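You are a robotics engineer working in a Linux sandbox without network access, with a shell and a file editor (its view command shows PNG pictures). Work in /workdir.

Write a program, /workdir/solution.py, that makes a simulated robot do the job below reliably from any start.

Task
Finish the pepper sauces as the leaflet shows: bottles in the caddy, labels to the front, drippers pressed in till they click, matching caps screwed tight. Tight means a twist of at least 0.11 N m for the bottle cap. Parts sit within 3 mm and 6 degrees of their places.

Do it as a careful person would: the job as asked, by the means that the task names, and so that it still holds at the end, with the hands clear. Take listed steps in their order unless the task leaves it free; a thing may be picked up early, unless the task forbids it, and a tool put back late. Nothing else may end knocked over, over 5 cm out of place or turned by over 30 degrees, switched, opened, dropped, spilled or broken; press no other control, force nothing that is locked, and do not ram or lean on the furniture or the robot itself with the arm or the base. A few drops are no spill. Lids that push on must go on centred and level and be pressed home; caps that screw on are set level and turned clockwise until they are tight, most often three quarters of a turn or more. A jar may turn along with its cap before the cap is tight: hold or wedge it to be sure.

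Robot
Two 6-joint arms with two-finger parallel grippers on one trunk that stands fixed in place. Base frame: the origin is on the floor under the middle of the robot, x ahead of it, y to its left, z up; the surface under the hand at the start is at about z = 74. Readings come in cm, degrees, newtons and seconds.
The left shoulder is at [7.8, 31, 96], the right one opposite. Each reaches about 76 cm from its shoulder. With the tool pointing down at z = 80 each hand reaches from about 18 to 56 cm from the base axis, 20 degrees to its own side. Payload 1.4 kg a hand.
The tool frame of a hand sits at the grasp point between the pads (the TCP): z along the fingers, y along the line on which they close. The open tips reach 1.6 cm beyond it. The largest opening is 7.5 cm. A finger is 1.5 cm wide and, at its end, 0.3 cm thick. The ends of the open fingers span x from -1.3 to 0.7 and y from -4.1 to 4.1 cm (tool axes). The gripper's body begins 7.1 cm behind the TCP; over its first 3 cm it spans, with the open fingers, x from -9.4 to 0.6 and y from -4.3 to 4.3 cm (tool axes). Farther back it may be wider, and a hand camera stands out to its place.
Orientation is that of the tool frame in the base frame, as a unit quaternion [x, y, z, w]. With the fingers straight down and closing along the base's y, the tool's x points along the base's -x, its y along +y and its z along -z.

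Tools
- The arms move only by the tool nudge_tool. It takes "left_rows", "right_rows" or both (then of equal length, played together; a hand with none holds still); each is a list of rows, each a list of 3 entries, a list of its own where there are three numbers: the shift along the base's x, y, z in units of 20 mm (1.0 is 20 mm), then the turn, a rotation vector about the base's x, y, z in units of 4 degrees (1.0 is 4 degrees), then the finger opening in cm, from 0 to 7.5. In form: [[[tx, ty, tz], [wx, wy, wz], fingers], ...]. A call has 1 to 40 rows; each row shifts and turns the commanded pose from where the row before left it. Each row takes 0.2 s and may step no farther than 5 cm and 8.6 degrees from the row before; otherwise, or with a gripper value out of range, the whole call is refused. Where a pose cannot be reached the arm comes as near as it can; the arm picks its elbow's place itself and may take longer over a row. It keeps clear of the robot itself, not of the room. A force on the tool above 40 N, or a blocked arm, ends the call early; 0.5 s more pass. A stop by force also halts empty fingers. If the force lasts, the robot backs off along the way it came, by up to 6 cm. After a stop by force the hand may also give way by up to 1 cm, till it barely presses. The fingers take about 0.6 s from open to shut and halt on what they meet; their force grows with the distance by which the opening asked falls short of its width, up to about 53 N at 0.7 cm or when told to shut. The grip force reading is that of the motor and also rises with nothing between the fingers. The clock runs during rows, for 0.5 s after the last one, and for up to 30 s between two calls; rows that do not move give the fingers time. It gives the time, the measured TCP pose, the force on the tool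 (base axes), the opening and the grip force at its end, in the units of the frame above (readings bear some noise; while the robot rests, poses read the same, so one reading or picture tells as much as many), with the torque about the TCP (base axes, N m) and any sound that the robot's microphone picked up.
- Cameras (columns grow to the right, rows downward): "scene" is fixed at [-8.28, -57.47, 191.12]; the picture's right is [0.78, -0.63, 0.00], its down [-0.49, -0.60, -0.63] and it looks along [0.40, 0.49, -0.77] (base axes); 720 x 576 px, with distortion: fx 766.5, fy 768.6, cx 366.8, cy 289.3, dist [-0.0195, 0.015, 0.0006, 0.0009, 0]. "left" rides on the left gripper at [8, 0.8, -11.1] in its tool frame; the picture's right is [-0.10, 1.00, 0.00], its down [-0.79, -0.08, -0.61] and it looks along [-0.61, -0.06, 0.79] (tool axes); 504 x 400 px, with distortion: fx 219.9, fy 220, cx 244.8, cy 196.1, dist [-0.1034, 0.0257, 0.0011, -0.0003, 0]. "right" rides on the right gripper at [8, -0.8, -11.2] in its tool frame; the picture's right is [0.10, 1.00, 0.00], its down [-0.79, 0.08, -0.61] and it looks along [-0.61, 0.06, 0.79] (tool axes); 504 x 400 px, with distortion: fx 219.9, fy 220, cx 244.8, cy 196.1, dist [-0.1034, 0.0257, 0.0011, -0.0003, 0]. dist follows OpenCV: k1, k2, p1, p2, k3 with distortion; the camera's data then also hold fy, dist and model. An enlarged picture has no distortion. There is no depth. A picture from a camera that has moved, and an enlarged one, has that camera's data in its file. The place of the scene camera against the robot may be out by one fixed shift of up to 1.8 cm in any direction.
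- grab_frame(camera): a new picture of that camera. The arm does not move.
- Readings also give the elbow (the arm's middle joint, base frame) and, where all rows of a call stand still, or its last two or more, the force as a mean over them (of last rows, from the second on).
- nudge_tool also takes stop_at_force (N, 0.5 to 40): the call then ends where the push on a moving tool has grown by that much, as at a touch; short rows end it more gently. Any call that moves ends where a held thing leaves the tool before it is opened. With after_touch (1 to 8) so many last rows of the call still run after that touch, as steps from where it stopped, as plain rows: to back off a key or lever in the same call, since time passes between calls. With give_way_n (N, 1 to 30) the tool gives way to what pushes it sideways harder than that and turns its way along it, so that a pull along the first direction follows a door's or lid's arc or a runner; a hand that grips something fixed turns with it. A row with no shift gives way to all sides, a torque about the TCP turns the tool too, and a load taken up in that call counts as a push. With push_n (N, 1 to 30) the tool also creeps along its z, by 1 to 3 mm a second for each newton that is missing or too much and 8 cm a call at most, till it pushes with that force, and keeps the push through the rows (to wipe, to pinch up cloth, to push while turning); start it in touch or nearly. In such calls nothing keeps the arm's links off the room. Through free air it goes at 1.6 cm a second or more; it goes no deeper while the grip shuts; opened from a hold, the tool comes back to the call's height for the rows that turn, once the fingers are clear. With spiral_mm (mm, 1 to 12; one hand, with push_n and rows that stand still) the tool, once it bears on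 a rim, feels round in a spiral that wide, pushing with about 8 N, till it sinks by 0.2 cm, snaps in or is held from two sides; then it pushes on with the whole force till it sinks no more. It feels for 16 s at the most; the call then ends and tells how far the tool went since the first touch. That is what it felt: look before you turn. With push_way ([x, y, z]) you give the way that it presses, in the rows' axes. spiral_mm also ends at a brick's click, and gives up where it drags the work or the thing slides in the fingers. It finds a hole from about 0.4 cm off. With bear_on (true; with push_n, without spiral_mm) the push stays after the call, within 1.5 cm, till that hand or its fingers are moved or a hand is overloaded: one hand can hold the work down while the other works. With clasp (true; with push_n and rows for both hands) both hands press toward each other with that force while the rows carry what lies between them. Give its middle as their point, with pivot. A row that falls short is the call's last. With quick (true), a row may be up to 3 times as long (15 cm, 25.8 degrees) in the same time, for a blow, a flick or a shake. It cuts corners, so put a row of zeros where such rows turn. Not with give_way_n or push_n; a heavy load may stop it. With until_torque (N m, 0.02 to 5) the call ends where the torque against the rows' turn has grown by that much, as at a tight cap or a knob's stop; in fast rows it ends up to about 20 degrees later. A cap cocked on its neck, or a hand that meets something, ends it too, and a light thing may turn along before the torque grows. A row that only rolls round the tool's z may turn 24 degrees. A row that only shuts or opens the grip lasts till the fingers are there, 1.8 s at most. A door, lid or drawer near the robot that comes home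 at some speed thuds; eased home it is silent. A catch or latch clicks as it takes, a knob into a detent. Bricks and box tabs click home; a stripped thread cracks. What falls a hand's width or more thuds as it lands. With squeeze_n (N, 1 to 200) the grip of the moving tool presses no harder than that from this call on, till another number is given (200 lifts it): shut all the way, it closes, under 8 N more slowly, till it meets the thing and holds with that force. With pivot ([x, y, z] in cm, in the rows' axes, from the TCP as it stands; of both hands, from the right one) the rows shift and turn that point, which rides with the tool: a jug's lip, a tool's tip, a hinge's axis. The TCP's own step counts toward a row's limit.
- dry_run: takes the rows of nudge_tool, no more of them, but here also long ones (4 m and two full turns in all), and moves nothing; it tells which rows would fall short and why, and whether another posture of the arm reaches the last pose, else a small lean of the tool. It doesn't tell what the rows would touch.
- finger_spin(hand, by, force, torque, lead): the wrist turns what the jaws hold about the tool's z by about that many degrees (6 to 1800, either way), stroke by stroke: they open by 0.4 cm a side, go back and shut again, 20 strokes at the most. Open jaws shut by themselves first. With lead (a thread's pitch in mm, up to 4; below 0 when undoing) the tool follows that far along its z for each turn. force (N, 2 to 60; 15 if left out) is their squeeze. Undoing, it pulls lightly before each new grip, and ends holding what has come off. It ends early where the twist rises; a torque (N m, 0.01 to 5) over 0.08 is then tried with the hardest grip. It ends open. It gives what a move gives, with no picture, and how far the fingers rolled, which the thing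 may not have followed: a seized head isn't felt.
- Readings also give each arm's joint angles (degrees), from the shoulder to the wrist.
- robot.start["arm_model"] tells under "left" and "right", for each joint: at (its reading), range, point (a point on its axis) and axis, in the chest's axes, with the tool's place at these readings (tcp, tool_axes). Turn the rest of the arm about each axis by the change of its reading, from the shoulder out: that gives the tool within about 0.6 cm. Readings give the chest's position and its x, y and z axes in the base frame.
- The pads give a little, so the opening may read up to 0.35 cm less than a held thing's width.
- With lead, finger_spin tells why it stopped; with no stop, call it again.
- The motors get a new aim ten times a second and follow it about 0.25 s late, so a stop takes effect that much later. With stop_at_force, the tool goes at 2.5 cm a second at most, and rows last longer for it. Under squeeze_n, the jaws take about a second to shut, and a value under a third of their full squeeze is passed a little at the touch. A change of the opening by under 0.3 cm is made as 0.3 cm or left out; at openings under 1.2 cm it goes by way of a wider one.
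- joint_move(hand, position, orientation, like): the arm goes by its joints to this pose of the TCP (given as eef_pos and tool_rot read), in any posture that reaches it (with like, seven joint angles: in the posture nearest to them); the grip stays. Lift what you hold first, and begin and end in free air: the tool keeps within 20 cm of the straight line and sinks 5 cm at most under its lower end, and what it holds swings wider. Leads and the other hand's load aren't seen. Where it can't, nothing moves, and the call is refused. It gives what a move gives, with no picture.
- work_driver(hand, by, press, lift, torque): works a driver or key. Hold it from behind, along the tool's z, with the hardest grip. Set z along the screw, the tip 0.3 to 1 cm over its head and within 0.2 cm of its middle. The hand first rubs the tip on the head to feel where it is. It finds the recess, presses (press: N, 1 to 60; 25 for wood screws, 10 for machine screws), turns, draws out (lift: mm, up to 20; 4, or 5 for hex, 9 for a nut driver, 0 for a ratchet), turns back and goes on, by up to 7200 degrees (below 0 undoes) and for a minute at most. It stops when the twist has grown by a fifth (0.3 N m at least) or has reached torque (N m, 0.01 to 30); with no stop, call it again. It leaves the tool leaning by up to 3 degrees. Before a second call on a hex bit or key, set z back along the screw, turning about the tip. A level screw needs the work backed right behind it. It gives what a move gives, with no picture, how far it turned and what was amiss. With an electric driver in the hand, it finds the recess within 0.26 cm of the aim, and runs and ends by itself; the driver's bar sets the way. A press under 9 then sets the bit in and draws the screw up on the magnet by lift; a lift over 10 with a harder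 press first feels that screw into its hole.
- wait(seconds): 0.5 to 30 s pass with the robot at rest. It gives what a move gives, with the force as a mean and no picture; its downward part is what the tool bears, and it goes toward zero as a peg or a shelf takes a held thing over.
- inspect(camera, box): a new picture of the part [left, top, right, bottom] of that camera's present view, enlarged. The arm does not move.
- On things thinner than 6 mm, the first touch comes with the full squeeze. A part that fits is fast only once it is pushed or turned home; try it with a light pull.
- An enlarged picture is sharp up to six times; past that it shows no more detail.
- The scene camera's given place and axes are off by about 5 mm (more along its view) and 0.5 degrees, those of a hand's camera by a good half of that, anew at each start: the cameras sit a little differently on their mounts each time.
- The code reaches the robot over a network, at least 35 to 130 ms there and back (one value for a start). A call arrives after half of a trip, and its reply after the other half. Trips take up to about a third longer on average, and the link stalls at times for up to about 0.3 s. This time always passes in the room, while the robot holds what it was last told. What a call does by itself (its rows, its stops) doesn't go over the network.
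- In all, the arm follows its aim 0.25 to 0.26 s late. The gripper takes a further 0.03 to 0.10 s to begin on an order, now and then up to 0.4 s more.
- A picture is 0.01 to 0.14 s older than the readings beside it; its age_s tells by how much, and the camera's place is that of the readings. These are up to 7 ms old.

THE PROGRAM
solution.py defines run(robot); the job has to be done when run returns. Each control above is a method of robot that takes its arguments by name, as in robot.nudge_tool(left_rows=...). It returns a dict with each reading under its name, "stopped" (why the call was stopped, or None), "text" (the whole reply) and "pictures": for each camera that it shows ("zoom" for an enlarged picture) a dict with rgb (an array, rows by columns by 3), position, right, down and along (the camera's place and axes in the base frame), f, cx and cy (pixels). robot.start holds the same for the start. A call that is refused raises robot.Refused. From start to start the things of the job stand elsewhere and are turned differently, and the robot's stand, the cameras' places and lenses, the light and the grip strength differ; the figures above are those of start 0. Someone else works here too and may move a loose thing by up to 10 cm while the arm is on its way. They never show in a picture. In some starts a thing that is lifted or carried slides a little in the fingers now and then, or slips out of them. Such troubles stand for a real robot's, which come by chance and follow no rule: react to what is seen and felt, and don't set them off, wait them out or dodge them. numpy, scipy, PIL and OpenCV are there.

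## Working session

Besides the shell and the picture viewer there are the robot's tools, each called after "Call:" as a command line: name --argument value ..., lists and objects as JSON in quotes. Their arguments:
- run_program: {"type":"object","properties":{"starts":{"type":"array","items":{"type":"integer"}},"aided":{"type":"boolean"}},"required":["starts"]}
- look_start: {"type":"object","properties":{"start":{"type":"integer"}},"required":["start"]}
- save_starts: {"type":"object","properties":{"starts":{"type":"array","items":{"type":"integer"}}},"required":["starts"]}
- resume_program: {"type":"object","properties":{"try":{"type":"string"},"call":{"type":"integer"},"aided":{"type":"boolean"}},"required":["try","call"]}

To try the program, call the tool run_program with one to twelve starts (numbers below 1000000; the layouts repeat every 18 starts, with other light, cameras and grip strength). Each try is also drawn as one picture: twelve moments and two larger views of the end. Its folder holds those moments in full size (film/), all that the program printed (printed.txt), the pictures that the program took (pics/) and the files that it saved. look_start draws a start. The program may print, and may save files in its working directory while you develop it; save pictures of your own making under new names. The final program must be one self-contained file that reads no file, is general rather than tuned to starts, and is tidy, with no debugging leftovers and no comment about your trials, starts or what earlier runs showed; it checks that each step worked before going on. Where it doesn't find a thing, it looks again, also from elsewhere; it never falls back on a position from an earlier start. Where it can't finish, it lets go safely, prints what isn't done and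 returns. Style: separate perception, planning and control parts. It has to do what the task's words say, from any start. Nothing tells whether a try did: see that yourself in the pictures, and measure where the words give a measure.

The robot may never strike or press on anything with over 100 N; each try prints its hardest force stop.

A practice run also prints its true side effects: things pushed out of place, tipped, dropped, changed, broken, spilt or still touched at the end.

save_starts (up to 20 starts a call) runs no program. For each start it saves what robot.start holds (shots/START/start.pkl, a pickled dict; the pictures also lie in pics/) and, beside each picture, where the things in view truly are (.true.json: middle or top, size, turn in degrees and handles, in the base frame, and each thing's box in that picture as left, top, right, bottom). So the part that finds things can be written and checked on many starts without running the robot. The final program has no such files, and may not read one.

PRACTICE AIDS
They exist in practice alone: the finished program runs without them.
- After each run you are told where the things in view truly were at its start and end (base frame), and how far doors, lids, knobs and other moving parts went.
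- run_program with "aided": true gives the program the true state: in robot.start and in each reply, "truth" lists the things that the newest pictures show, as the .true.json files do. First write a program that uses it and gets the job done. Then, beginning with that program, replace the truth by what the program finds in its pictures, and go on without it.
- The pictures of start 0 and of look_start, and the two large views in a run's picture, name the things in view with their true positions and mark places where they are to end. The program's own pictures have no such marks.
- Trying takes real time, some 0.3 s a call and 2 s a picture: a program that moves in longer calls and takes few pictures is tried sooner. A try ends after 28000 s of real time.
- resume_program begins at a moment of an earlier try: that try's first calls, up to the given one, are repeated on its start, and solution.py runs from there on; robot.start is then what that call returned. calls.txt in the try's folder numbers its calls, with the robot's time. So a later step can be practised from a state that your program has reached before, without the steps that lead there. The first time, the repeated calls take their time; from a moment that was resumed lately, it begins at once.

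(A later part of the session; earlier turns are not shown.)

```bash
                    onward.append(ahead.ravel()[index] + self.space.cost(other, stops, grip.opening, ignore=(thing,)).sum(0))
            cost = cost + np.min(onward, 0)
        return None if least(cost) is None else frames[least(cost)]

    def strain(self, frames):
        """How far the pockets of a caddy at each of some poses lie beyond the easy reach of the arms."""
        pockets = apply(frames, grid([-POCKET_PITCH, 0, POCKET_PITCH], [0], [0]))
        left, right = (arm.kinematics.distance(pockets) for arm in self.arms)
        beyond = 2 * np.maximum(np.minimum(left, right) - 42, 0) + np.maximum(right - 44, 0) + 0.6 * np.maximum(left - 51, 0)
        return (beyond + np.maximum(28 - right, 0)).max(-1)

    def caddy_spots(self):
        """Poses to which the caddy can slide in a straight line to be worked on with ease, the best first."""
        scene, caddy = self.scene, self.scene.caddy
        spots = shifted(caddy.pose, grid(range(-26, 7), range(-18, 19), [0]))
        cost = self.strain(spots) + 0.08 * apart(spots, caddy.pose) + 1.5 * (apart(spots, caddy.pose) > 0.5)
        cost[apply(spots, CADDY.foot)[..., 0].min(1) < scene.near_edge + 1.5] += 50
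        best = np.argsort(cost)[:400]
        gaps = np.array([scene.gap(CADDY, np.linspace(caddy.pose, spots[k], 8), [caddy]) for k in best])
        blocked = gaps.min(1) < min(2.0, gaps[0, 0] - 0.3)
        return spots[best[np.argsort(cost[best] + 0.5 * np.maximum(5 - gaps[:, -1], 0) + 99 * blocked)]]

    def slide_grip(self, target):
        """The arm, the thing to hold, the grip and the grasp with which to slide the caddy to a pose; or None."""
        caddy, choices = self.scene.caddy, []
        bottles = self.scene.riders(caddy)
        motion = np.linspace(np.eye(4), target @ inv(caddy.pose), 4)[:, None, None]
        for thing, grip in [(bottle, PUSH_GRIP) for bottle in bottles] or [(caddy, grip) for grip in WALL_GRIPS]:
            tools = thing.pose @ grip.poses
            stops = np.stack([tools, tools @ pose([0, 0, -grip.stops[0]])])
            moving = [other for other in self.scene.things if other.base is caddy]
            for arm in self.arms:
                cost = grip.awkward + self.space.cost(arm, stops, grip.opening, ignore=(thing, caddy)).sum(0)
                cost = cost + self.space.cost(arm, motion @ tools, grip.opening, ignore=moving).sum(0) + apart(thing.pose, caddy.pose) / 5
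                if least(cost) is not None:
                    choices.append((cost.min(), arm, thing, grip, grip.poses[least(cost)]))
        return min(choices, key=lambda choice: choice[0])[1:] if choices else None

    def stroke(self, cap):
        """The arm, and the first and last heading, of the longest easy clockwise stroke on a cap; or None."""
        point, choices = apply(cap.pose, GRIPS[CAP].poses[0, 0, :3, 3]), []
        for arm in self.arms:
            headings = arm.kinematics.radial(point) + np.arange(-100, 101, 10)
            tools = hand_pose(point, headings)
            cost = self.space.cost(arm, np.stack([tools, shifted(tools, UP / 2)]), GRIPS[CAP].opening,
                                   ignore=(cap, cap.carrier, *self.scene.riders(cap.carrier))).max(0)
            for low, high in itertools.combinations(range(len(headings)), 2):
                if 4 <= high - low <= 17:
                    choices.append((cost[low:high + 1].max() + 40 / (high - low) + abs(high + low - 20) / 50
                                    + arm.kinematics.distance(point) / 20, arm, headings[high], headings[low]))
        best = min(choices, key=lambda choice: choice[0])
        return best[1:] if np.isfinite(best[0]) else None
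EOF
python3 - <<'EOF'
p='/workdir/dev/src/d_control.py'; s=open(p).read()
s=s.replace('''SHOULDER, OPEN = 1, 7.5

''','''SHOULDER, ROLL = 1, 5


class Trouble(Exception):
    """A step did not come off."""

''')
s=s.replace('''        self.opening, self.load, self.snapped = OPEN, None, False
''','''        self.opening, self.load, self.snapped = OPEN, None, False
        self.outward = 1 if side == "left" else -1
        self.parking = hand_pose([27, 30 * self.outward, 102], 0, 6)
''')
s=s.replace('''        self.force = np.array(reply.get(side + "_mean force", reply[side + "_force"]))
        self.torque = np.array(reply[side + "_torque"])
        self.text = reply["text"]
        self.snapped |= any("heard" in line and ("snap" in line or "click" in line) for line in self.text.splitlines())
        self.note_pose(pose(reply[side + "_eef_pos"], Rotation.from_quat(reply[side + "_tool_rot"]).as_matrix()),
                       np.array(reply[side + "_joint angles"])[JOINTS])
''','''        heard = [line for line in reply["text"].splitlines() if "heard" in line]
        self.snapped |= any("snap" in line or "click" in line for line in heard)
        self.note_pose(pose(reply[side + "_eef_pos"], Rotation.from_quat(reply[side + "_tool_rot"]).as_matrix()),
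                       np.array(reply[side + "_joint angles"])[JOINTS])
        self.twist = -self.read[:3, 2] @ reply[side + "_torque"]    # N m against a clockwise turn
''')
s=s.replace('''    def solve(self, target):''','''    @property
    def lean_doubt(self):
        return np.sqrt(np.diag(self.doubt)[:2].max())

    @property
    def holding(self):
        return self.load is not None and self.width > GRIPS[self.load.shape].width - 0.7

    def solve(self, target):''')
s=s.replace('''    def learn(self, fit, level):
        """Refine the errors from a thing that truly stands upright at `level`; gives its pose anew."""''','''    def learn(self, fit):
        """Refine the errors from a thing that truly stands upright on the table; gives its pose anew."""''').replace("level - fit.frame[2, 3]","TABLE - fit.frame[2, 3]")
s=s.replace('''            if self.stopped:
                self.lead = np.zeros(6)
                return False
''','''            if self.stopped:
                self.lead = np.zeros(6)
                if not ({"stop_at_force", "until_torque"} & set(options)) or "left the tool" in self.stopped:
                    raise Trouble(f"the {self.side} arm was stopped: {self.stopped}")
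                return False
''')
s=s.replace('''        return not np.isnan(path).any() and self.follow(path, **options)
''','''        if np.isnan(path).any():
            raise Trouble(f"a pose is out of the {self.side} arm's reach")
        return self.follow(path, **options)
''')
s=s.replace('''    def arc(self, point):''','''    def reach(self, target, point=(0, 0, 0), **tolerances):
        """Go straight to a pose that is near, and settle there."""
        shift, spin = self.miss(target, point)
        if norm(shift) > 0.6 or norm(spin) > 4:
            self.line(target, 1.0 if norm(shift) < 5 else 2.5)
        return self.settle(target, point, **tolerances)

    def arc(self, point):''')
s=s.replace('''            if self.trims == tries or norm(shift) > 3 or norm(spin) > 12 or not self.trim(target, point, across / height, free):
                break
''','''            if left == 0 or norm(shift) > 3 or norm(spin) > 12:
                break
            self.trim(target, point, across / height, free)
''').replace("for self.trims in range(tries + 1):","for left in range(tries, -1, -1):")
s=s.replace('''    def grip(self, opening, squeeze=None):''','''    def roll(self, angle, step=8.0, **options):
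        """Turn clockwise by the wrist alone, keeping up whatever push there is."""
        count = int(np.ceil(abs(angle) / step))
        turns = np.outer(np.arange(1, count + 1) * angle / count, np.eye(6)[ROLL]) * -self.kinematics.axes[ROLL, 2]
        return self.send(list(self.joints + self.lead + turns), **options)

    def relax(self):
        """Take the aim back to where the arm is, so that it does not lunge when the fingers let go."""
        self.send([self.joints])

    def grip(self, opening, squeeze=None):''')
open(p,'w').write(s.rstrip()+'\n')
p='/workdir/dev/src/a_geometry.py'; s=open(p).read()
s=s.replace("FINGERTIP = 1.6\n","FINGERTIP, OPEN = 1.6, 7.5\n")
open(p,'w').write(s)
EOF
cat > src/e_looking.py <<'EOF'


STANDS = (((27, 30, 102), 0, 6), ((30, 14, 102), 0, 18), ((30, 30, 102), 0, 28), ((36, 20, 104), -25, 25),
          ((26, 8, 102), 30, 15), ((32, 32, 104), 20, 20))      # for the left hand: place, heading and tilt


class Crew:
    """Both arms with their cameras. One arm works at a time, while the other is parked."""

    def __init__(self, robot):
        self.arms = [Arm(robot, "left"), Arm(robot, "right")]
        self.scene = Scene()
        self.space = Space(self.scene, self.arms)
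        self.planner = Planner(self.scene, self.space, self.arms)

    # ---- getting about ----

    def park(self, arm):
        if norm(place_of(arm.pose - arm.parking)) > 3:
            self.travel(arm, arm.parking)

    def travel(self, arm, target):
        path = self.space.way(arm, target)
        if path is None:
            raise Trouble(f"the {arm.side} arm has no clear way")
        arm.follow(path)

    def move(self, arm, target):
        self.park(self.arms[arm is self.arms[0]])
        self.travel(arm, target)

    # ---- measuring ----

    def measure(self, arm, thing, radius=0.6, guess=None, yaws=(0,)):
        """Fit a loose thing within `radius` of where it is believed to be. Tells whether it is there."""
        scene, frame = self.scene, thing.pose if guess is None else guess
        for rider in scene.things:
            if rider.seated and rider.base is thing:
                rider.local = rider.seat
        for reach in (radius, 0.6)[:1 + (radius > 2)]:
            view = arm.view(apply(frame, thing.shape.corners), reach + 1)
            fit = scene.examine(view, thing, frame, reach, yaws, arm.lean_doubt)
            if fit.score < 0.3:
                return False
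            frame, yaws = fit.frame, (-20, 0, 20) if thing.shape is BOTTLE else (0,)
        if fit.score < 0.55 or fit.share < 0.55 or fit.count < 30 or tilt_of(frame) > 12:
            return False
        if not thing.known and (fit.share < 0.68 or not scene.stands_free(view, thing, frame)):
            return False
        frame = levelled(arm.learn(fit), thing.shape.middle)
        view.frame = arm.pose @ arm.mount
        if thing.known and thing.shape is BOTTLE and (apart(frame, thing.pose) > 2.5 or abs(wrap(yaw_of(frame) - yaw_of(thing.pose))) > 25):
            thing.faces[:] = 0
        thing.put(frame)
        if thing.period and thing is not scene.rest:
            scene.read_faces(view, thing)
        return True

    def close_up(self, arm, thing, view=None, shape=None, points=None):
        """Refine the pose of a thing that is held, or close before the hand. Tells whether it is there."""
        shape, held = shape or thing.shape, thing.carrier is arm
        view = view or arm.view(apply(thing.pose, shape.corners if points is None else points), 1)
        others = [other for other in self.scene.around(thing, thing.pose) if other[0] is not REST]
        slack, axes = ((0.4, 0.12, 0.4, 1, 3, 1), arm.pose) if held else ((0.3, 0.3, 0.3, 0.5, 0.5, 1), np.eye(4))
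        guess = match_edges(view, shape, thing.pose, 0.9, 0.5, others)
        fit = fit_edges(view, shape, guess, np.array(slack), others, axes=axes)
        if fit.share < 0.45:
            return False
        thing.put(fit.frame, thing.carrier)
        return True

    # ---- searching ----

    def scan(self, arm, before=None):
        """Look for the missing things in a wide view from where the hand is."""
        scene = self.scene
        for thing in scene.missing():
            for seed in seeds(arm.view(), thing):
                if before is not None:
                    seed = seed @ spun(yaw_of(before) - thing.period / 2)
                if self.measure(arm, thing, 5 if thing.period < 180 else 8, seed, np.arange(0, thing.period or 1, 15)):
                    break

    def search(self, before=None):
        """Look from one stand after another till nothing is missing."""
        scene = self.scene
        for stands in (STANDS[:3], STANDS[3:]):
            for arm in self.arms:
                for place, heading, tilt in stands:
                    if scene.missing():
                        self.move(arm, hand_pose(np.multiply(place, [1, arm.outward, 1]), heading * arm.outward, tilt))
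                        self.calibrate(arm)
                        self.scan(arm, before)
        if scene.missing():
            raise Trouble("not found: " + ", ".join(thing.name for thing in scene.missing()))
        self.space.fence()

    def calibrate(self, arm):
        if not arm.calibrated and arm.width > 7:
            arm.calibrate()

    def look(self, arm, thing, radius=0.6):
        """Measure a loose thing; if it is not where it was, find it again and let the step start over."""
        yaws = (-20, 0, 20) if thing.period and radius > 2 else (0,)
        if not (self.measure(arm, thing, radius, yaws=yaws) or radius < 2 and self.measure(arm, thing, 3)):
            raise Moved(thing)

    def find_again(self, thing):
        before, faces = thing.pose, thing.faces.copy()
        thing.forget()
        arm = min(self.arms, key=lambda arm: self.planner_distance(arm, before))
        self.scan(arm, before)
        self.search(before)
        if thing is self.scene.caddy:
            thing.faces = faces

    @staticmethod
    def planner_distance(arm, frame):
        return apart(arm.pose, frame)

    def visit(self, thing, faces=False, tried=()):
        """Look at a thing from a good point of view; gives the arm that did."""
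        views = [(*self.planner.vantage(arm, thing, faces, tried), arm) for arm in self.arms]
        cost, tool, arm = min(views, key=lambda view: view[0] + apart(view[2].pose, thing.pose) / 20)
        if not np.isfinite(cost):
            raise Trouble(f"no view of the {thing.name}")
        if arm.load is None:
            arm.opening = OPEN
        self.move(arm, tool)
        self.calibrate(arm)
        self.look(arm, thing.base, 4)
        return arm

    def read_front(self, thing):
        """Look at a bottle or at the caddy from further sides till it is clear which is its front."""
        tried = []
        while thing.front is None:
            if len(tried) == 6:
                thing.faces[:] = 0
                raise Trouble(f"the front of the {thing.name} cannot be made out")
            arm = self.visit(thing, True, tried)
            tried.append(place_of(arm.pose @ arm.mount))

    def survey(self):
        """Find all the parts and the table's near edge."""
        scene = self.scene
        for arm in self.arms:
            self.travel(arm, arm.parking)
        for arm in self.arms:
            self.calibrate(arm)
        self.search()
        for thing in (*scene.bottles.values(), scene.rest, *scene.caps.values(), scene.caddy):
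            arm = self.visit(thing)
        nearest = min(apply(thing.pose, thing.shape.foot)[:, 0].min() for thing in scene.loose())
        self.move(arm, hand_pose([30, 10 * arm.outward, 102], 0, 10))
        scene.near_edge = table_edge(arm.view(), nearest - 1)
        self.space.taken = self.space.taken[:0]
        self.space.fence()
        self.read_front(scene.caddy)


class Moved(Trouble):
    """A thing is not where it was."""

    def __init__(self, thing):
        super().__init__(f"the {thing.name} is not where it was")
        self.thing = thing
EOF
cat > src/f_job.py <<'EOF'


# ======================================================================================
# The job: handling the parts, step by step
# ======================================================================================

TIGHT = 0.22        # N m beyond the wrist's own friction: twice what the task asks for


class Job(Crew):

    def __init__(self, robot):
        super().__init__(robot)
        self.refused, self.home = robot.Refused, None

    # ---- taking and leaving ----

    def approach(self, arm, thing, grip, grasp):
        """Bring the open fingers round a thing, looking on the way, and shut them."""
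        arm.opening = grip.opening
        planned = thing.pose
        self.move(arm, thing.pose @ grasp @ pose([0, 0, -grip.stops[0]]))
        self.look(arm, thing.base, 3)
        if apart(planned, thing.pose) > 2.5 or abs(wrap(yaw_of(planned) - yaw_of(thing.pose))) > 15:
            raise Trouble(f"the {thing.name} stands elsewhere than planned for")
        for back in grip.stops[1:]:
            arm.reach(thing.pose @ grasp @ pose([0, 0, -back]), across=0.12, height=0.2 if back < 1 else 0.4, free=back > 0)
            if thing.period or back > 2:
                self.look(arm, thing.base)
            if not thing.period and back < 3 and not self.close_up(arm, thing):
                raise Moved(thing.base)
        arm.reach(thing.pose @ grasp, across=0.12, height=0.18, tries=4, free=thing.shape is not DRIPPER)
        if abs(arm.grip(0, grip.squeeze) - grip.width) > 0.4:
            raise Trouble(f"the fingers missed the {thing.name}")

    def pick(self, arm, thing, grasp):
        self.approach(arm, thing, GRIPS[thing.shape], grasp)
        thing.put(thing.pose, arm)
        arm.load = thing
        self.close_up(arm, thing)
        arm.line(shifted(arm.pose, 2 * UP), 0.5)
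        self.feel_load(arm)

    def feel_load(self, arm, view=None):
        """Make sure that the load is still held, and see how it lies in the hand."""
        if not arm.holding:
            raise Trouble(f"the {arm.load.name} slipped out")
        if not self.close_up(arm, arm.load, view):
            raise Trouble(f"the {arm.load.name} has shifted in the hand")

    def let_go(self, arm, opening, back):
        arm.relax()
        arm.grip(opening)
        arm.load = None
        self.withdraw(arm, back)

    def withdraw(self, arm, back):
        """Draw back along the fingers, swinging them forward if the arm cannot rise so far."""
        for swing in (0, 8, 16, 24):
            target = arm.pose @ pose(rotation=turn([0, -swing, 0])) @ pose([0, 0, -back])
            if arm.kinematics.margin(arm.solve(target)) > 0:
                return arm.line(target, 1.5)

    def put_down(self, arm, frame):
        thing = arm.load
        if frame is None:
            raise Trouble(f"no room to set the {thing.name} down")
        self.move(arm, shifted(frame, 2.5 * UP) @ inv(thing.local))
        self.feel_load(arm)
        arm.reach(shifted(frame, UP) @ inv(thing.local), across=0.3)
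        arm.line(shifted(frame, -0.8 * UP) @ inv(thing.local), 0.3, free=False, stop_at_force=10)
        arm.relax()
        thing.put(levelled(thing.pose, thing.shape.middle))
        self.let_go(arm, GRIPS[thing.shape].opening, GRIPS[thing.shape].stops[0])

    def fetch(self, thing, holder, seat):
        """Get a thing into a hand that can set it in its seat, which is a function of the labels read.
        Gives the arm and the seat, turned to suit it."""
        for _ in range(4):
            if thing.carrier not in self.arms:
                if thing.period:
                    self.read_front(thing)
                choice = self.planner.grasp(thing, holder, seat())
                if choice is None:
                    raise Trouble(f"the {thing.name} cannot be grasped")
                self.pick(choice[1], thing, choice[2])
            arm = thing.carrier
            chosen = self.planner.seating(arm, holder, seat())
            if chosen is not None:
                return arm, chosen
            self.put_down(arm, self.planner.stopover(arm, holder, seat()))
        raise Trouble(f"the {thing.name} cannot be brought to its place")

    # ---- the caddy ----

    def slide(self, target):
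        """Slide the caddy over the table to a pose; tells whether there is a grip for that."""
        caddy, choice = self.scene.caddy, self.planner.slide_grip(target)
        if choice is None:
            return False
        arm, thing, grip, grasp = choice
        self.approach(arm, thing, grip, grasp)
        held = inv(arm.pose) @ caddy.pose
        shift = place_of(target - caddy.pose) * [1, 1, 0]
        try:
            arm.line(shifted(arm.pose, shift * (1 + 1 / norm(shift))), 1.0, free=False)
        finally:
            caddy.put(levelled(arm.pose @ held, CADDY.middle))
        self.let_go(arm, grip.opening, grip.stops[0])
        self.look(arm, caddy, 3)
        return True

    def bring_caddy_near(self):
        caddy = self.scene.caddy
        for spot in self.planner.caddy_spots()[:60:4]:
            if apart(spot, caddy.pose) < 2:
                return
            self.home = caddy.pose if self.home is None else self.home
            if self.slide(spot):
                return

    def put_caddy_back(self):
        caddy = self.scene.caddy
        for short in (0, 0, 0.1, 0.2, 0.3):
            if self.home is None or apart(self.home, caddy.pose) < 2.5:
                return
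            self.slide(shifted(caddy.pose, (1 - short) * place_of(self.home - caddy.pose)))
        if apart(self.home, caddy.pose) > 4:
            raise Trouble("the caddy is not back in its place")

    # ---- the three steps of the leaflet ----

    def set_bottle(self, colour):
        scene, caddy, bottle = self.scene, self.scene.caddy, self.scene.bottles[colour]
        if bottle.carrier is not caddy:
            arm, seat = self.fetch(bottle, caddy, lambda: scene.pocket(colour))
            rim = CADDY_TOP - POCKET_FLOOR

            def above(height):
                return shifted(caddy.pose @ seat, height * UP) @ inv(bottle.local)

            self.move(arm, above(rim + 2))
            self.look(arm, caddy, 3)
            for height in (rim + 1.5, rim + 0.7):
                self.feel_load(arm)
                arm.reach(above(height), place_of(bottle.local))
                self.look(arm, caddy)
            self.feel_load(arm)
            arm.reach(above(rim + 0.7), place_of(bottle.local))
            arm.line(above(-0.4), 0.4, free=False, stop_at_force=10)
            self.feel_load(arm)
            if (bottle.pose - caddy.pose @ seat)[2, 3] > 0.7:
                raise Trouble(f"the {bottle.name} did not go into its pocket")
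            bottle.sit(caddy, seat)
            self.let_go(arm, 5.4, 8)
            self.check_seated(arm, bottle, 0.5)

    def check_seated(self, arm, thing, tolerance):
        self.look(arm, self.scene.caddy)
        if not self.close_up(arm, thing) or norm(place_of(thing.local - thing.seat)) > tolerance:
            print("CHECK FAILED", thing.name, place_of(thing.local - thing.seat))

    def align(self, arm, bottle, seat, tip, heights):
        """Bring a held thing down over a bottle's neck, so that the shoulder alone will lower it home.
        At `tip` above its seat it meets the bottle; the heights count from there."""
        thing = arm.load

        def hover(height):
            point = apply(thing.local, [0, 0, thing.shape.corners[:, 2].min()])
            target = shifted(bottle.pose @ seat, tip * UP) @ inv(thing.local)
            return arm.reach(shifted(target, -arm.arc(point) * height), point, across=0.07, tries=12)

        self.move(arm, shifted(bottle.pose @ seat, (tip + heights[0] + 0.7) * UP) @ inv(thing.local))
        self.look(arm, self.scene.caddy, 3)
        for height in heights:
            hover(height)
            self.see_neck(arm, bottle)
        hover(heights[-1])

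    def see_neck(self, arm, bottle):
        """Measure a neck and the thing held over it in one picture; gives the thing's place on the bottle."""
        thing = arm.load
        view = arm.view(np.vstack([apply(bottle.pose, NECK.corners), apply(thing.pose, thing.shape.corners)]), 0.5)
        self.feel_load(arm, view)
        if not self.close_up(arm, bottle, view):
            raise Moved(self.scene.caddy)
        return place_of(inv(bottle.pose) @ thing.pose)

    def set_dripper(self, colour):
        scene, bottle = self.scene, self.scene.bottles[colour]
        dripper = next(thing for thing in scene.drippers if thing.carrier in (*self.arms, bottle)) if any(
            thing.carrier in (*self.arms, bottle) for thing in scene.drippers) else scene.riders(scene.rest)[0]
        if dripper.carrier is not bottle:
            arm, seat = self.fetch(dripper, bottle, lambda: pose([0, 0, BOTTLE_TOP]))
            self.align(arm, bottle, seat, PLUG, (1.8, 0.7, 0.35))
            for _ in range(2):
                arm.lower(0.7, place_of(dripper.local), free=False)
            if self.see_neck(arm, bottle)[2] > BOTTLE_TOP + 0.62:
                raise Trouble("the dripper did not find the neck")
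            arm.snapped = False
            for force in (14, 20, 27, 34):
                arm.line(shifted(arm.pose, -(2 + force / 5) * UP), 0.4, free=False, stop_at_force=force)
                if arm.snapped:
                    break
            else:
                raise Trouble("the dripper did not click")
            dripper.sit(bottle, seat)
            self.let_go(arm, 3.6, 4)
            self.check_seated(arm, dripper, 0.3)

    def set_cap(self, colour):
        bottle, cap = self.scene.bottles[colour], self.scene.caps[colour]
        if cap.carrier is not bottle:
            arm, seat = self.fetch(cap, bottle, lambda: pose([0, 0, CAP_LOOSE]))
            self.align(arm, bottle, seat, 1.25, (2.2, 1.2, 0.4))
            for _ in range(4):
                arm.lower(0.6, place_of(cap.local), free=False)
            if self.see_neck(arm, bottle)[2] > CAP_LOOSE + 0.35:
                raise Trouble(f"the {cap.name} did not go over the neck")
            cap.sit(bottle, seat)
            self.let_go(arm, GRIPS[CAP].opening, 4)
        self.tighten(cap)

    def tighten(self, cap):
        choice, grip = self.planner.stroke(cap), GRIPS[CAP]
        if choice is None:
            raise Trouble(f"the {cap.name} is out of reach for turning")
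        arm, first, last = choice

        def at(heading, tilt=0, back=0):
            return hand_pose(apply(cap.pose, place_of(grip.poses[0, 0])), heading, tilt) @ pose([0, 0, -back])

        def centre(*where):
            arm.reach(at(*where), across=0.1)
            if not self.close_up(arm, cap):
                raise Moved(self.scene.caddy)

        arm.opening, middle, turned = grip.opening, (first + last) / 2, 0
        self.move(arm, at(middle, 20, 6))
        self.look(arm, self.scene.caddy, 3)
        centre(middle, 20, 3.5)
        centre(middle)
        while turned < 1300:
            arm.roll(wrap(heading_of(arm.pose) - middle) + middle - first - 8)
            arm.roll(8, 4)
            friction = arm.twist
            centre(first)
            arm.reach(at(first), across=0.1)
            if abs(arm.grip(0, grip.squeeze) - grip.width) > 0.4:
                raise Trouble(f"the fingers missed the {cap.name}")
            arm.lower(0.7, free=False)
            done, twist = 0, 0
            while done < first - last - 3 and twist < TIGHT:
                before = arm.joints[ROLL]
                arm.roll(4 if twist > 0.07 else min(30, first - last - done), 5, until_torque=0.12)
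                done, twist = done + abs(arm.joints[ROLL] - before), arm.twist - friction
            turned += done
            arm.relax()
            arm.grip(grip.opening)
            if twist >= TIGHT:
                break
        arm.roll(wrap(heading_of(arm.pose) - middle))
        self.withdraw(arm, 5)
        if twist < TIGHT:
            raise Trouble(f"the {cap.name} does not get tight")
        cap.sit(cap.carrier, pose([0, 0, CAP_TIGHT]))
        self.check_seated(arm, cap, 0.3)

    # ---- seeing it through ----

    def recover(self, trouble):
        """Get the hands clear after a step that failed, and find again what has got away."""
        for arm in self.arms:
            arm.relax()
            if arm.load is not None and not arm.holding:
                arm.load.forget()
                arm.load = None
            if arm.load is not None:
                arm.line(shifted(arm.pose, 2.5 * UP), 1.0)
            elif arm.pose[2, 3] < 95:
                arm.grip(min(max(arm.opening, arm.width + 1.6), OPEN))
                self.withdraw(arm, 7)
        if isinstance(trouble, Moved):
            self.find_again(trouble.thing)
        self.search()

    def attempt(self, step, *arguments):
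        """Do a step, and start it over if it fails. Tells whether it is done."""
        trouble = None
        for _ in range(6):
            try:
                if trouble is not None:
                    self.recover(trouble)
                step(*arguments)
                return True
            except (Trouble, self.refused) as error:
                trouble = error
                print("Starting over:", trouble)
        return False

    def finish(self):
        for arm in self.arms:
            if arm.load is not None:
                self.put_down(arm, self.planner.stopover(arm))
        for arm in self.arms:
            self.park(arm)

    def do(self):
        """Gives the steps that are not done."""
        steps = [("find the parts", self.survey), ("bring the caddy within reach", self.bring_caddy_near)]
        for text, step in (("set the {} bottle in the caddy", self.set_bottle),
                           ("press a dripper into the {} bottle", self.set_dripper),
                           ("screw the {} cap tight", self.set_cap)):
            steps += [(text.format(colour), functools.partial(step, colour)) for colour in COLOURS]
        while steps and self.attempt(steps[0][1]):
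            steps.pop(0)
        undone = [text for text, _ in steps]
        for text, step in (("let go and take the hands clear", self.finish), ("put the caddy back", self.put_caddy_back),
                           ("take the hands clear", self.finish)):
            if not self.attempt(step):
                undone.append(text)
        return undone


def run(robot):
    undone = Job(robot).do()
    print("Not done: " + "; ".join(undone) if undone else "The pepper sauces are finished.")
EOF
cat > trace.py <<'EOF'


# ---- development tracing (not part of the final program) ----
import pickle as _pk, collections as _co, traceback as _tb, builtins as _bi
from PIL import Image as _Im
np.set_printoptions(precision=2,suppress=True,linewidth=200)
_log=open('log.txt','w'); _S=dict(n=0,calls=0,clock=0,job=None,text='',truth={},force=None); _ring=_co.deque(maxlen=10)
def LOG(*a): _bi.print('[%d %.0fs]'%(_S['calls'],_S['clock']),*a,file=_log,flush=True)
def print(*a): LOG('PRINT',*a); _bi.print(*[str(x)[:150] for x in a])
def _draw(view,shape,frame,others,name):
    im=view.rgb.copy()
    im[cv2.morphologyEx(view.blind,cv2.MORPH_GRADIENT,np.ones((2,2),np.uint8))>0]=(90,90,255)
    for p in view.project(apply(frame,visible_edges(view,shape,frame,others)[0])): cv2.circle(im,(int(round(p[0])),int(round(p[1]))),0,(0,255,255),-1)
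    cv2.putText(im,name,(4,14),0,0.5,(255,255,255),1); return im
def _dump():
    while _ring:
        n,view,shape,guess,fit,others,wood,vf=_ring.popleft(); view.frame=vf
        nm=[k for k,v in globals().items() if v is shape]
        _Im.fromarray(_draw(view,shape,fit.frame,others,'%d sh%.2f'%(n,fit.share))).save('v%04d.jpg'%n,quality=90)
        _pk.dump(dict(rgb=cv2.imencode('.png',view.rgb)[1],f=view.f,centre=view.centre,frame=view.frame,blind=cv2.imencode('.png',view.blind)[1],wood=wood,T=fit.frame,guess=guess,shape=nm,others=[([k for k,v in globals().items() if v is s],f) for s,f in others]),open('k%04d.pkl'%n,'wb'))
_last={}
_fe=fit_edges
def fit_edges(view,shape,guess,slack,others=(),*a,**k):
    f=_fe(view,shape,guess,slack,others,*a,**k); _last.update(view=view,shape=shape,guess=guess,fit=f,others=others); return f
def _note(arm,view,shape,guess,fit,others):
    _S['n']+=1; _ring.append((_S['n'],view,shape,guess,fit,others,arm.wood if arm else None,view.frame))
    if ALL: _dump()
ALL=False
_ex=Scene.examine
def _examine(self,view,thing,guess,*a):
    f=_ex(self,view,thing,guess,*a); arm=min(_S['job'].arms,key=lambda a:norm(place_of(a.pose@a.mount)-view.eye))
    _note(arm,view,thing.shape,guess,f,self.around(thing,f.frame))
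    LOG('  v%d examine'%_S['n'],arm.side[0],thing.name,'r%.1f sc %.2f sh %.2f n %d'%(a[0],f.score,f.share,f.count),'at',place_of(f.frame),'moved',place_of(f.frame-guess),'yaw %.1f tilt %.1f'%(yaw_of(f.frame),tilt_of(f.frame)),'err',arm.error)
    return f
Scene.examine=_examine
_cu=Crew.close_up
def _close(self,arm,thing,*a,**k):
    g=thing.pose; ok=_cu(self,arm,thing,*a,**k); f=_last['fit']; _note(arm,_last['view'],_last['shape'],g,f,_last['others'])
    held=thing.carrier is arm
    LOG('  v%d close'%_S['n'],thing.name,'held' if held else '',ok,'sh %.2f n %d'%(f.share,f.count),'moved',place_of(f.frame-g),'turn',turn_of(f.frame@inv(g)).round(1),'tilt %.1f'%tilt_of(f.frame),'local',place_of(thing.local))
    return ok
Crew.close_up=_close
_tk=Arm.take
def _take(self,reply):
    _tk(self,reply); _S['clock']=reply['clock']; _S['force']=np.array(reply[self.side+'_force'])
    ex=[l[:140] for l in reply['text'].split('\n') if 'heard' in l]
    if reply['stopped'] or ex: LOG('    reply',reply['stopped'],ex,'force',_S['force'],'width',self.width)
Arm.take=_take
def _wrap(cls,name,show=lambda self,r,*a,**k:'',before=False):
    f=getattr(cls,name)
    def g(self,*a,**k):
        if before: LOG(name,*[getattr(x,'name',getattr(x,'side',x if isinstance(x,str) else '')) for x in a])
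        r=f(self,*a,**k); s=show(self,r,*a,**k)
        if s: LOG('   ',name,s)
        return r
    setattr(cls,name,g)
def _hp(T): return '%s h%.0f t%.0f'%(place_of(T).round(1),wrap(heading_of(T)),tilt_of(T))
for _n in 'survey bring_caddy_near put_caddy_back set_bottle set_dripper set_cap tighten pick put_down slide read_front visit find_again align finish'.split(): _wrap(Job,_n,before=True)
_wrap(Crew,'travel',lambda s,r,arm,T:arm.side[0]+' '+_hp(T)+' miss %s'%arm.miss(T,np.zeros(3))[0])
_wrap(Arm,'settle',lambda s,r,T,point=(0,0,0),**k:'' if r else 'missed %s %s'%s.miss(T,np.array(point,float)))
_wrap(Arm,'grip',lambda s,r,*a:'%s -> %.2f at %s'%(a,r,_hp(s.pose)))
_wrap(Arm,'roll',lambda s,r,*a,**k:'%.0f j6 %.1f twist %.3f'%(a[0],s.joints[5],s.twist))
_wrap(Arm,'lower',lambda s,r,*a,**k:'%s force %s'%(place_of(s.pose),_S['force']))
_wrap(Arm,'calibrate',lambda s,r:'%s %s %s'%(s.side,r,place_of(s.mount-s.given_mount)))
_wrap(Scene,'read_faces',lambda s,r,v,t:str(t.faces))
_wrap(Job,'see_neck',lambda s,r,*a:str(r-[0,0,BOTTLE_TOP]))
_wrap(Job,'survey',lambda s,r:'edge %.1f'%s.scene.near_edge)
_wrap(Planner,'grasp',lambda s,r,t,*a:r and '%.1f %s %s'%(r[0],r[1].side,_hp(t.pose@r[2])))
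_wrap(Planner,'stroke',lambda s,r,t:r and '%s %.0f %.0f'%(r[0].side,r[1],r[2]))
_wrap(Planner,'slide_grip',lambda s,r,T:'to %s strain %.1f '%(place_of(T),s.strain(T))+(r and '%s %s %s'%(r[0].side,r[1].name,_hp(r[1].pose@r[3])) or 'none'))
_rec=Job.recover
def _recover(self,t): LOG('RECOVER',t,''.join(_tb.format_list(_tb.extract_tb(t.__traceback__)[1:])).count('\n') and [f.name+':%d'%f.lineno for f in _tb.extract_tb(t.__traceback__) if f.name!='g']); _dump(); return _rec(self,t)
Job.recover=_recover
_ji=Job.__init__
def _init(self,robot):
    _S['job']=self
    class P:
        start=robot.start; Refused=robot.Refused
        def __getattr__(_,n):
            def call(**k):
                _S['calls']+=1; return getattr(robot,n)(**k)
            return call
    _ji(self,P())
Job.__init__=_init
_run=run
def run(robot):
    try: _run(robot)
    except Exception:
        LOG(_tb.format_exc()); _dump(); raise
    finally: _bi.print('calls',_S['calls'],'clock',_S['clock'])
EOF
cat > build.sh <<'EOF'
#!/bin/bash
cd /workdir/dev
if [ "$1" = final ]; then cat src/*.py > ../solution.py; else cat src/*.py trace.py "$@" > ../solution.py; fi
python3 -m py_compile ../solution.py && wc -l ../solution.py
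EOF
chmod +x build.sh; echo "ALL=True" > all.py; ./build.sh all.py; python3 -m pyflakes ../solution.py 2>&1 | head; sed -i 's#\[a-d\]_\*#*#' off.py
```

```text
1836 ../solution.py
python3.13: No module named pyflakes
```

Call:
run_program --starts '[16]' --aided true

```text
start 16: the program ran to its end; ended at 409 s after 285 calls; force stops 0; side effects: none; picture: runs/023_start16/film.png
truly, at the start (base frame, cm): sauce caddy middle [32.9, -1.3, 76.0], turned -83.0 degrees; pepper sauce bottle middle [44.8, 16.2, 79.9], turned 134.0 degrees; pepper sauce bottle middle [43.4, 32.8, 79.9], turned -161.0 degrees; pepper sauce bottle middle [23.2, 14.4, 79.9], turned -98.0 degrees; dripper middle [26.9, -20.2, 76.0], turned -75.0 degrees; bottle cap middle [50.7, -29.3, 75.7], turned -90.0 degrees; dripper middle [28.2, -25.0, 76.0], turned -75.0 degrees; bottle cap middle [50.1, -16.6, 75.7], turned -84.0 degrees; dripper middle [29.5, -29.8, 76.0], turned -75.0 degrees; bottle cap middle [38.0, -32.9, 75.7], turned -113.0 degrees; dripper rest middle [28.2, -25.0, 74.8], turned -75.0 degrees; measuring cup middle [25.0, -61.0, 93.6], turned -90.0 degrees; leaflet middle [66.6, -22.0, 87.3], turned 90.0 degrees; rice jar middle [36.5, -63.0, 99.2], turned -80.0 degrees
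truly, at the end (base frame, cm): sauce caddy middle [32.9, -1.3, 76.0], turned -83.0 degrees; pepper sauce bottle middle [32.0, 6.1, 80.9], turned -83.0 degrees; pepper sauce bottle middle [32.9, -1.2, 80.9], turned -82.0 degrees; pepper sauce bottle middle [23.2, 14.4, 79.9], turned -98.0 degrees; dripper middle [26.9, -20.2, 76.0], turned -75.0 degrees; bottle cap middle [50.7, -29.3, 75.7], turned -90.0 degrees; dripper middle [28.2, -25.0, 76.0], turned -75.0 degrees; bottle cap middle [50.1, -16.6, 75.7], turned -84.0 degrees; dripper middle [29.5, -29.8, 76.0], turned -75.0 degrees; bottle cap middle [38.0, -32.9, 75.7], turned -113.0 degrees; dripper rest middle [28.2, -25.0, 74.8], turned -75.0 degrees; measuring cup middle [25.0, -61.0, 93.6], turned -90.0 degrees; rice jar middle [36.5, -63.0, 99.2], turned -80.0 degrees; leaflet middle [65.6, 26.9, 87.3], turned -90.0 degrees
Starting over: the red bottle is not where it was
Starting over: the red bottle stands elsewhere than planned for
Starting over: the red bottle stands elsewhere than planned for
Starting over: the red bottle stands elsewhere than planned for
Starting over: the red bottle stands elsewhere than planned for
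Starting over: the red bottle stands elsewhere than planned for
Starting over: the red bottle stands elsewhere than planned for
Not done: set the red bottle in the caddy; press a dripper into the green bottle; press a dripper into the yellow bottle; press a dripper into the red
calls 285 clock 408.8
```

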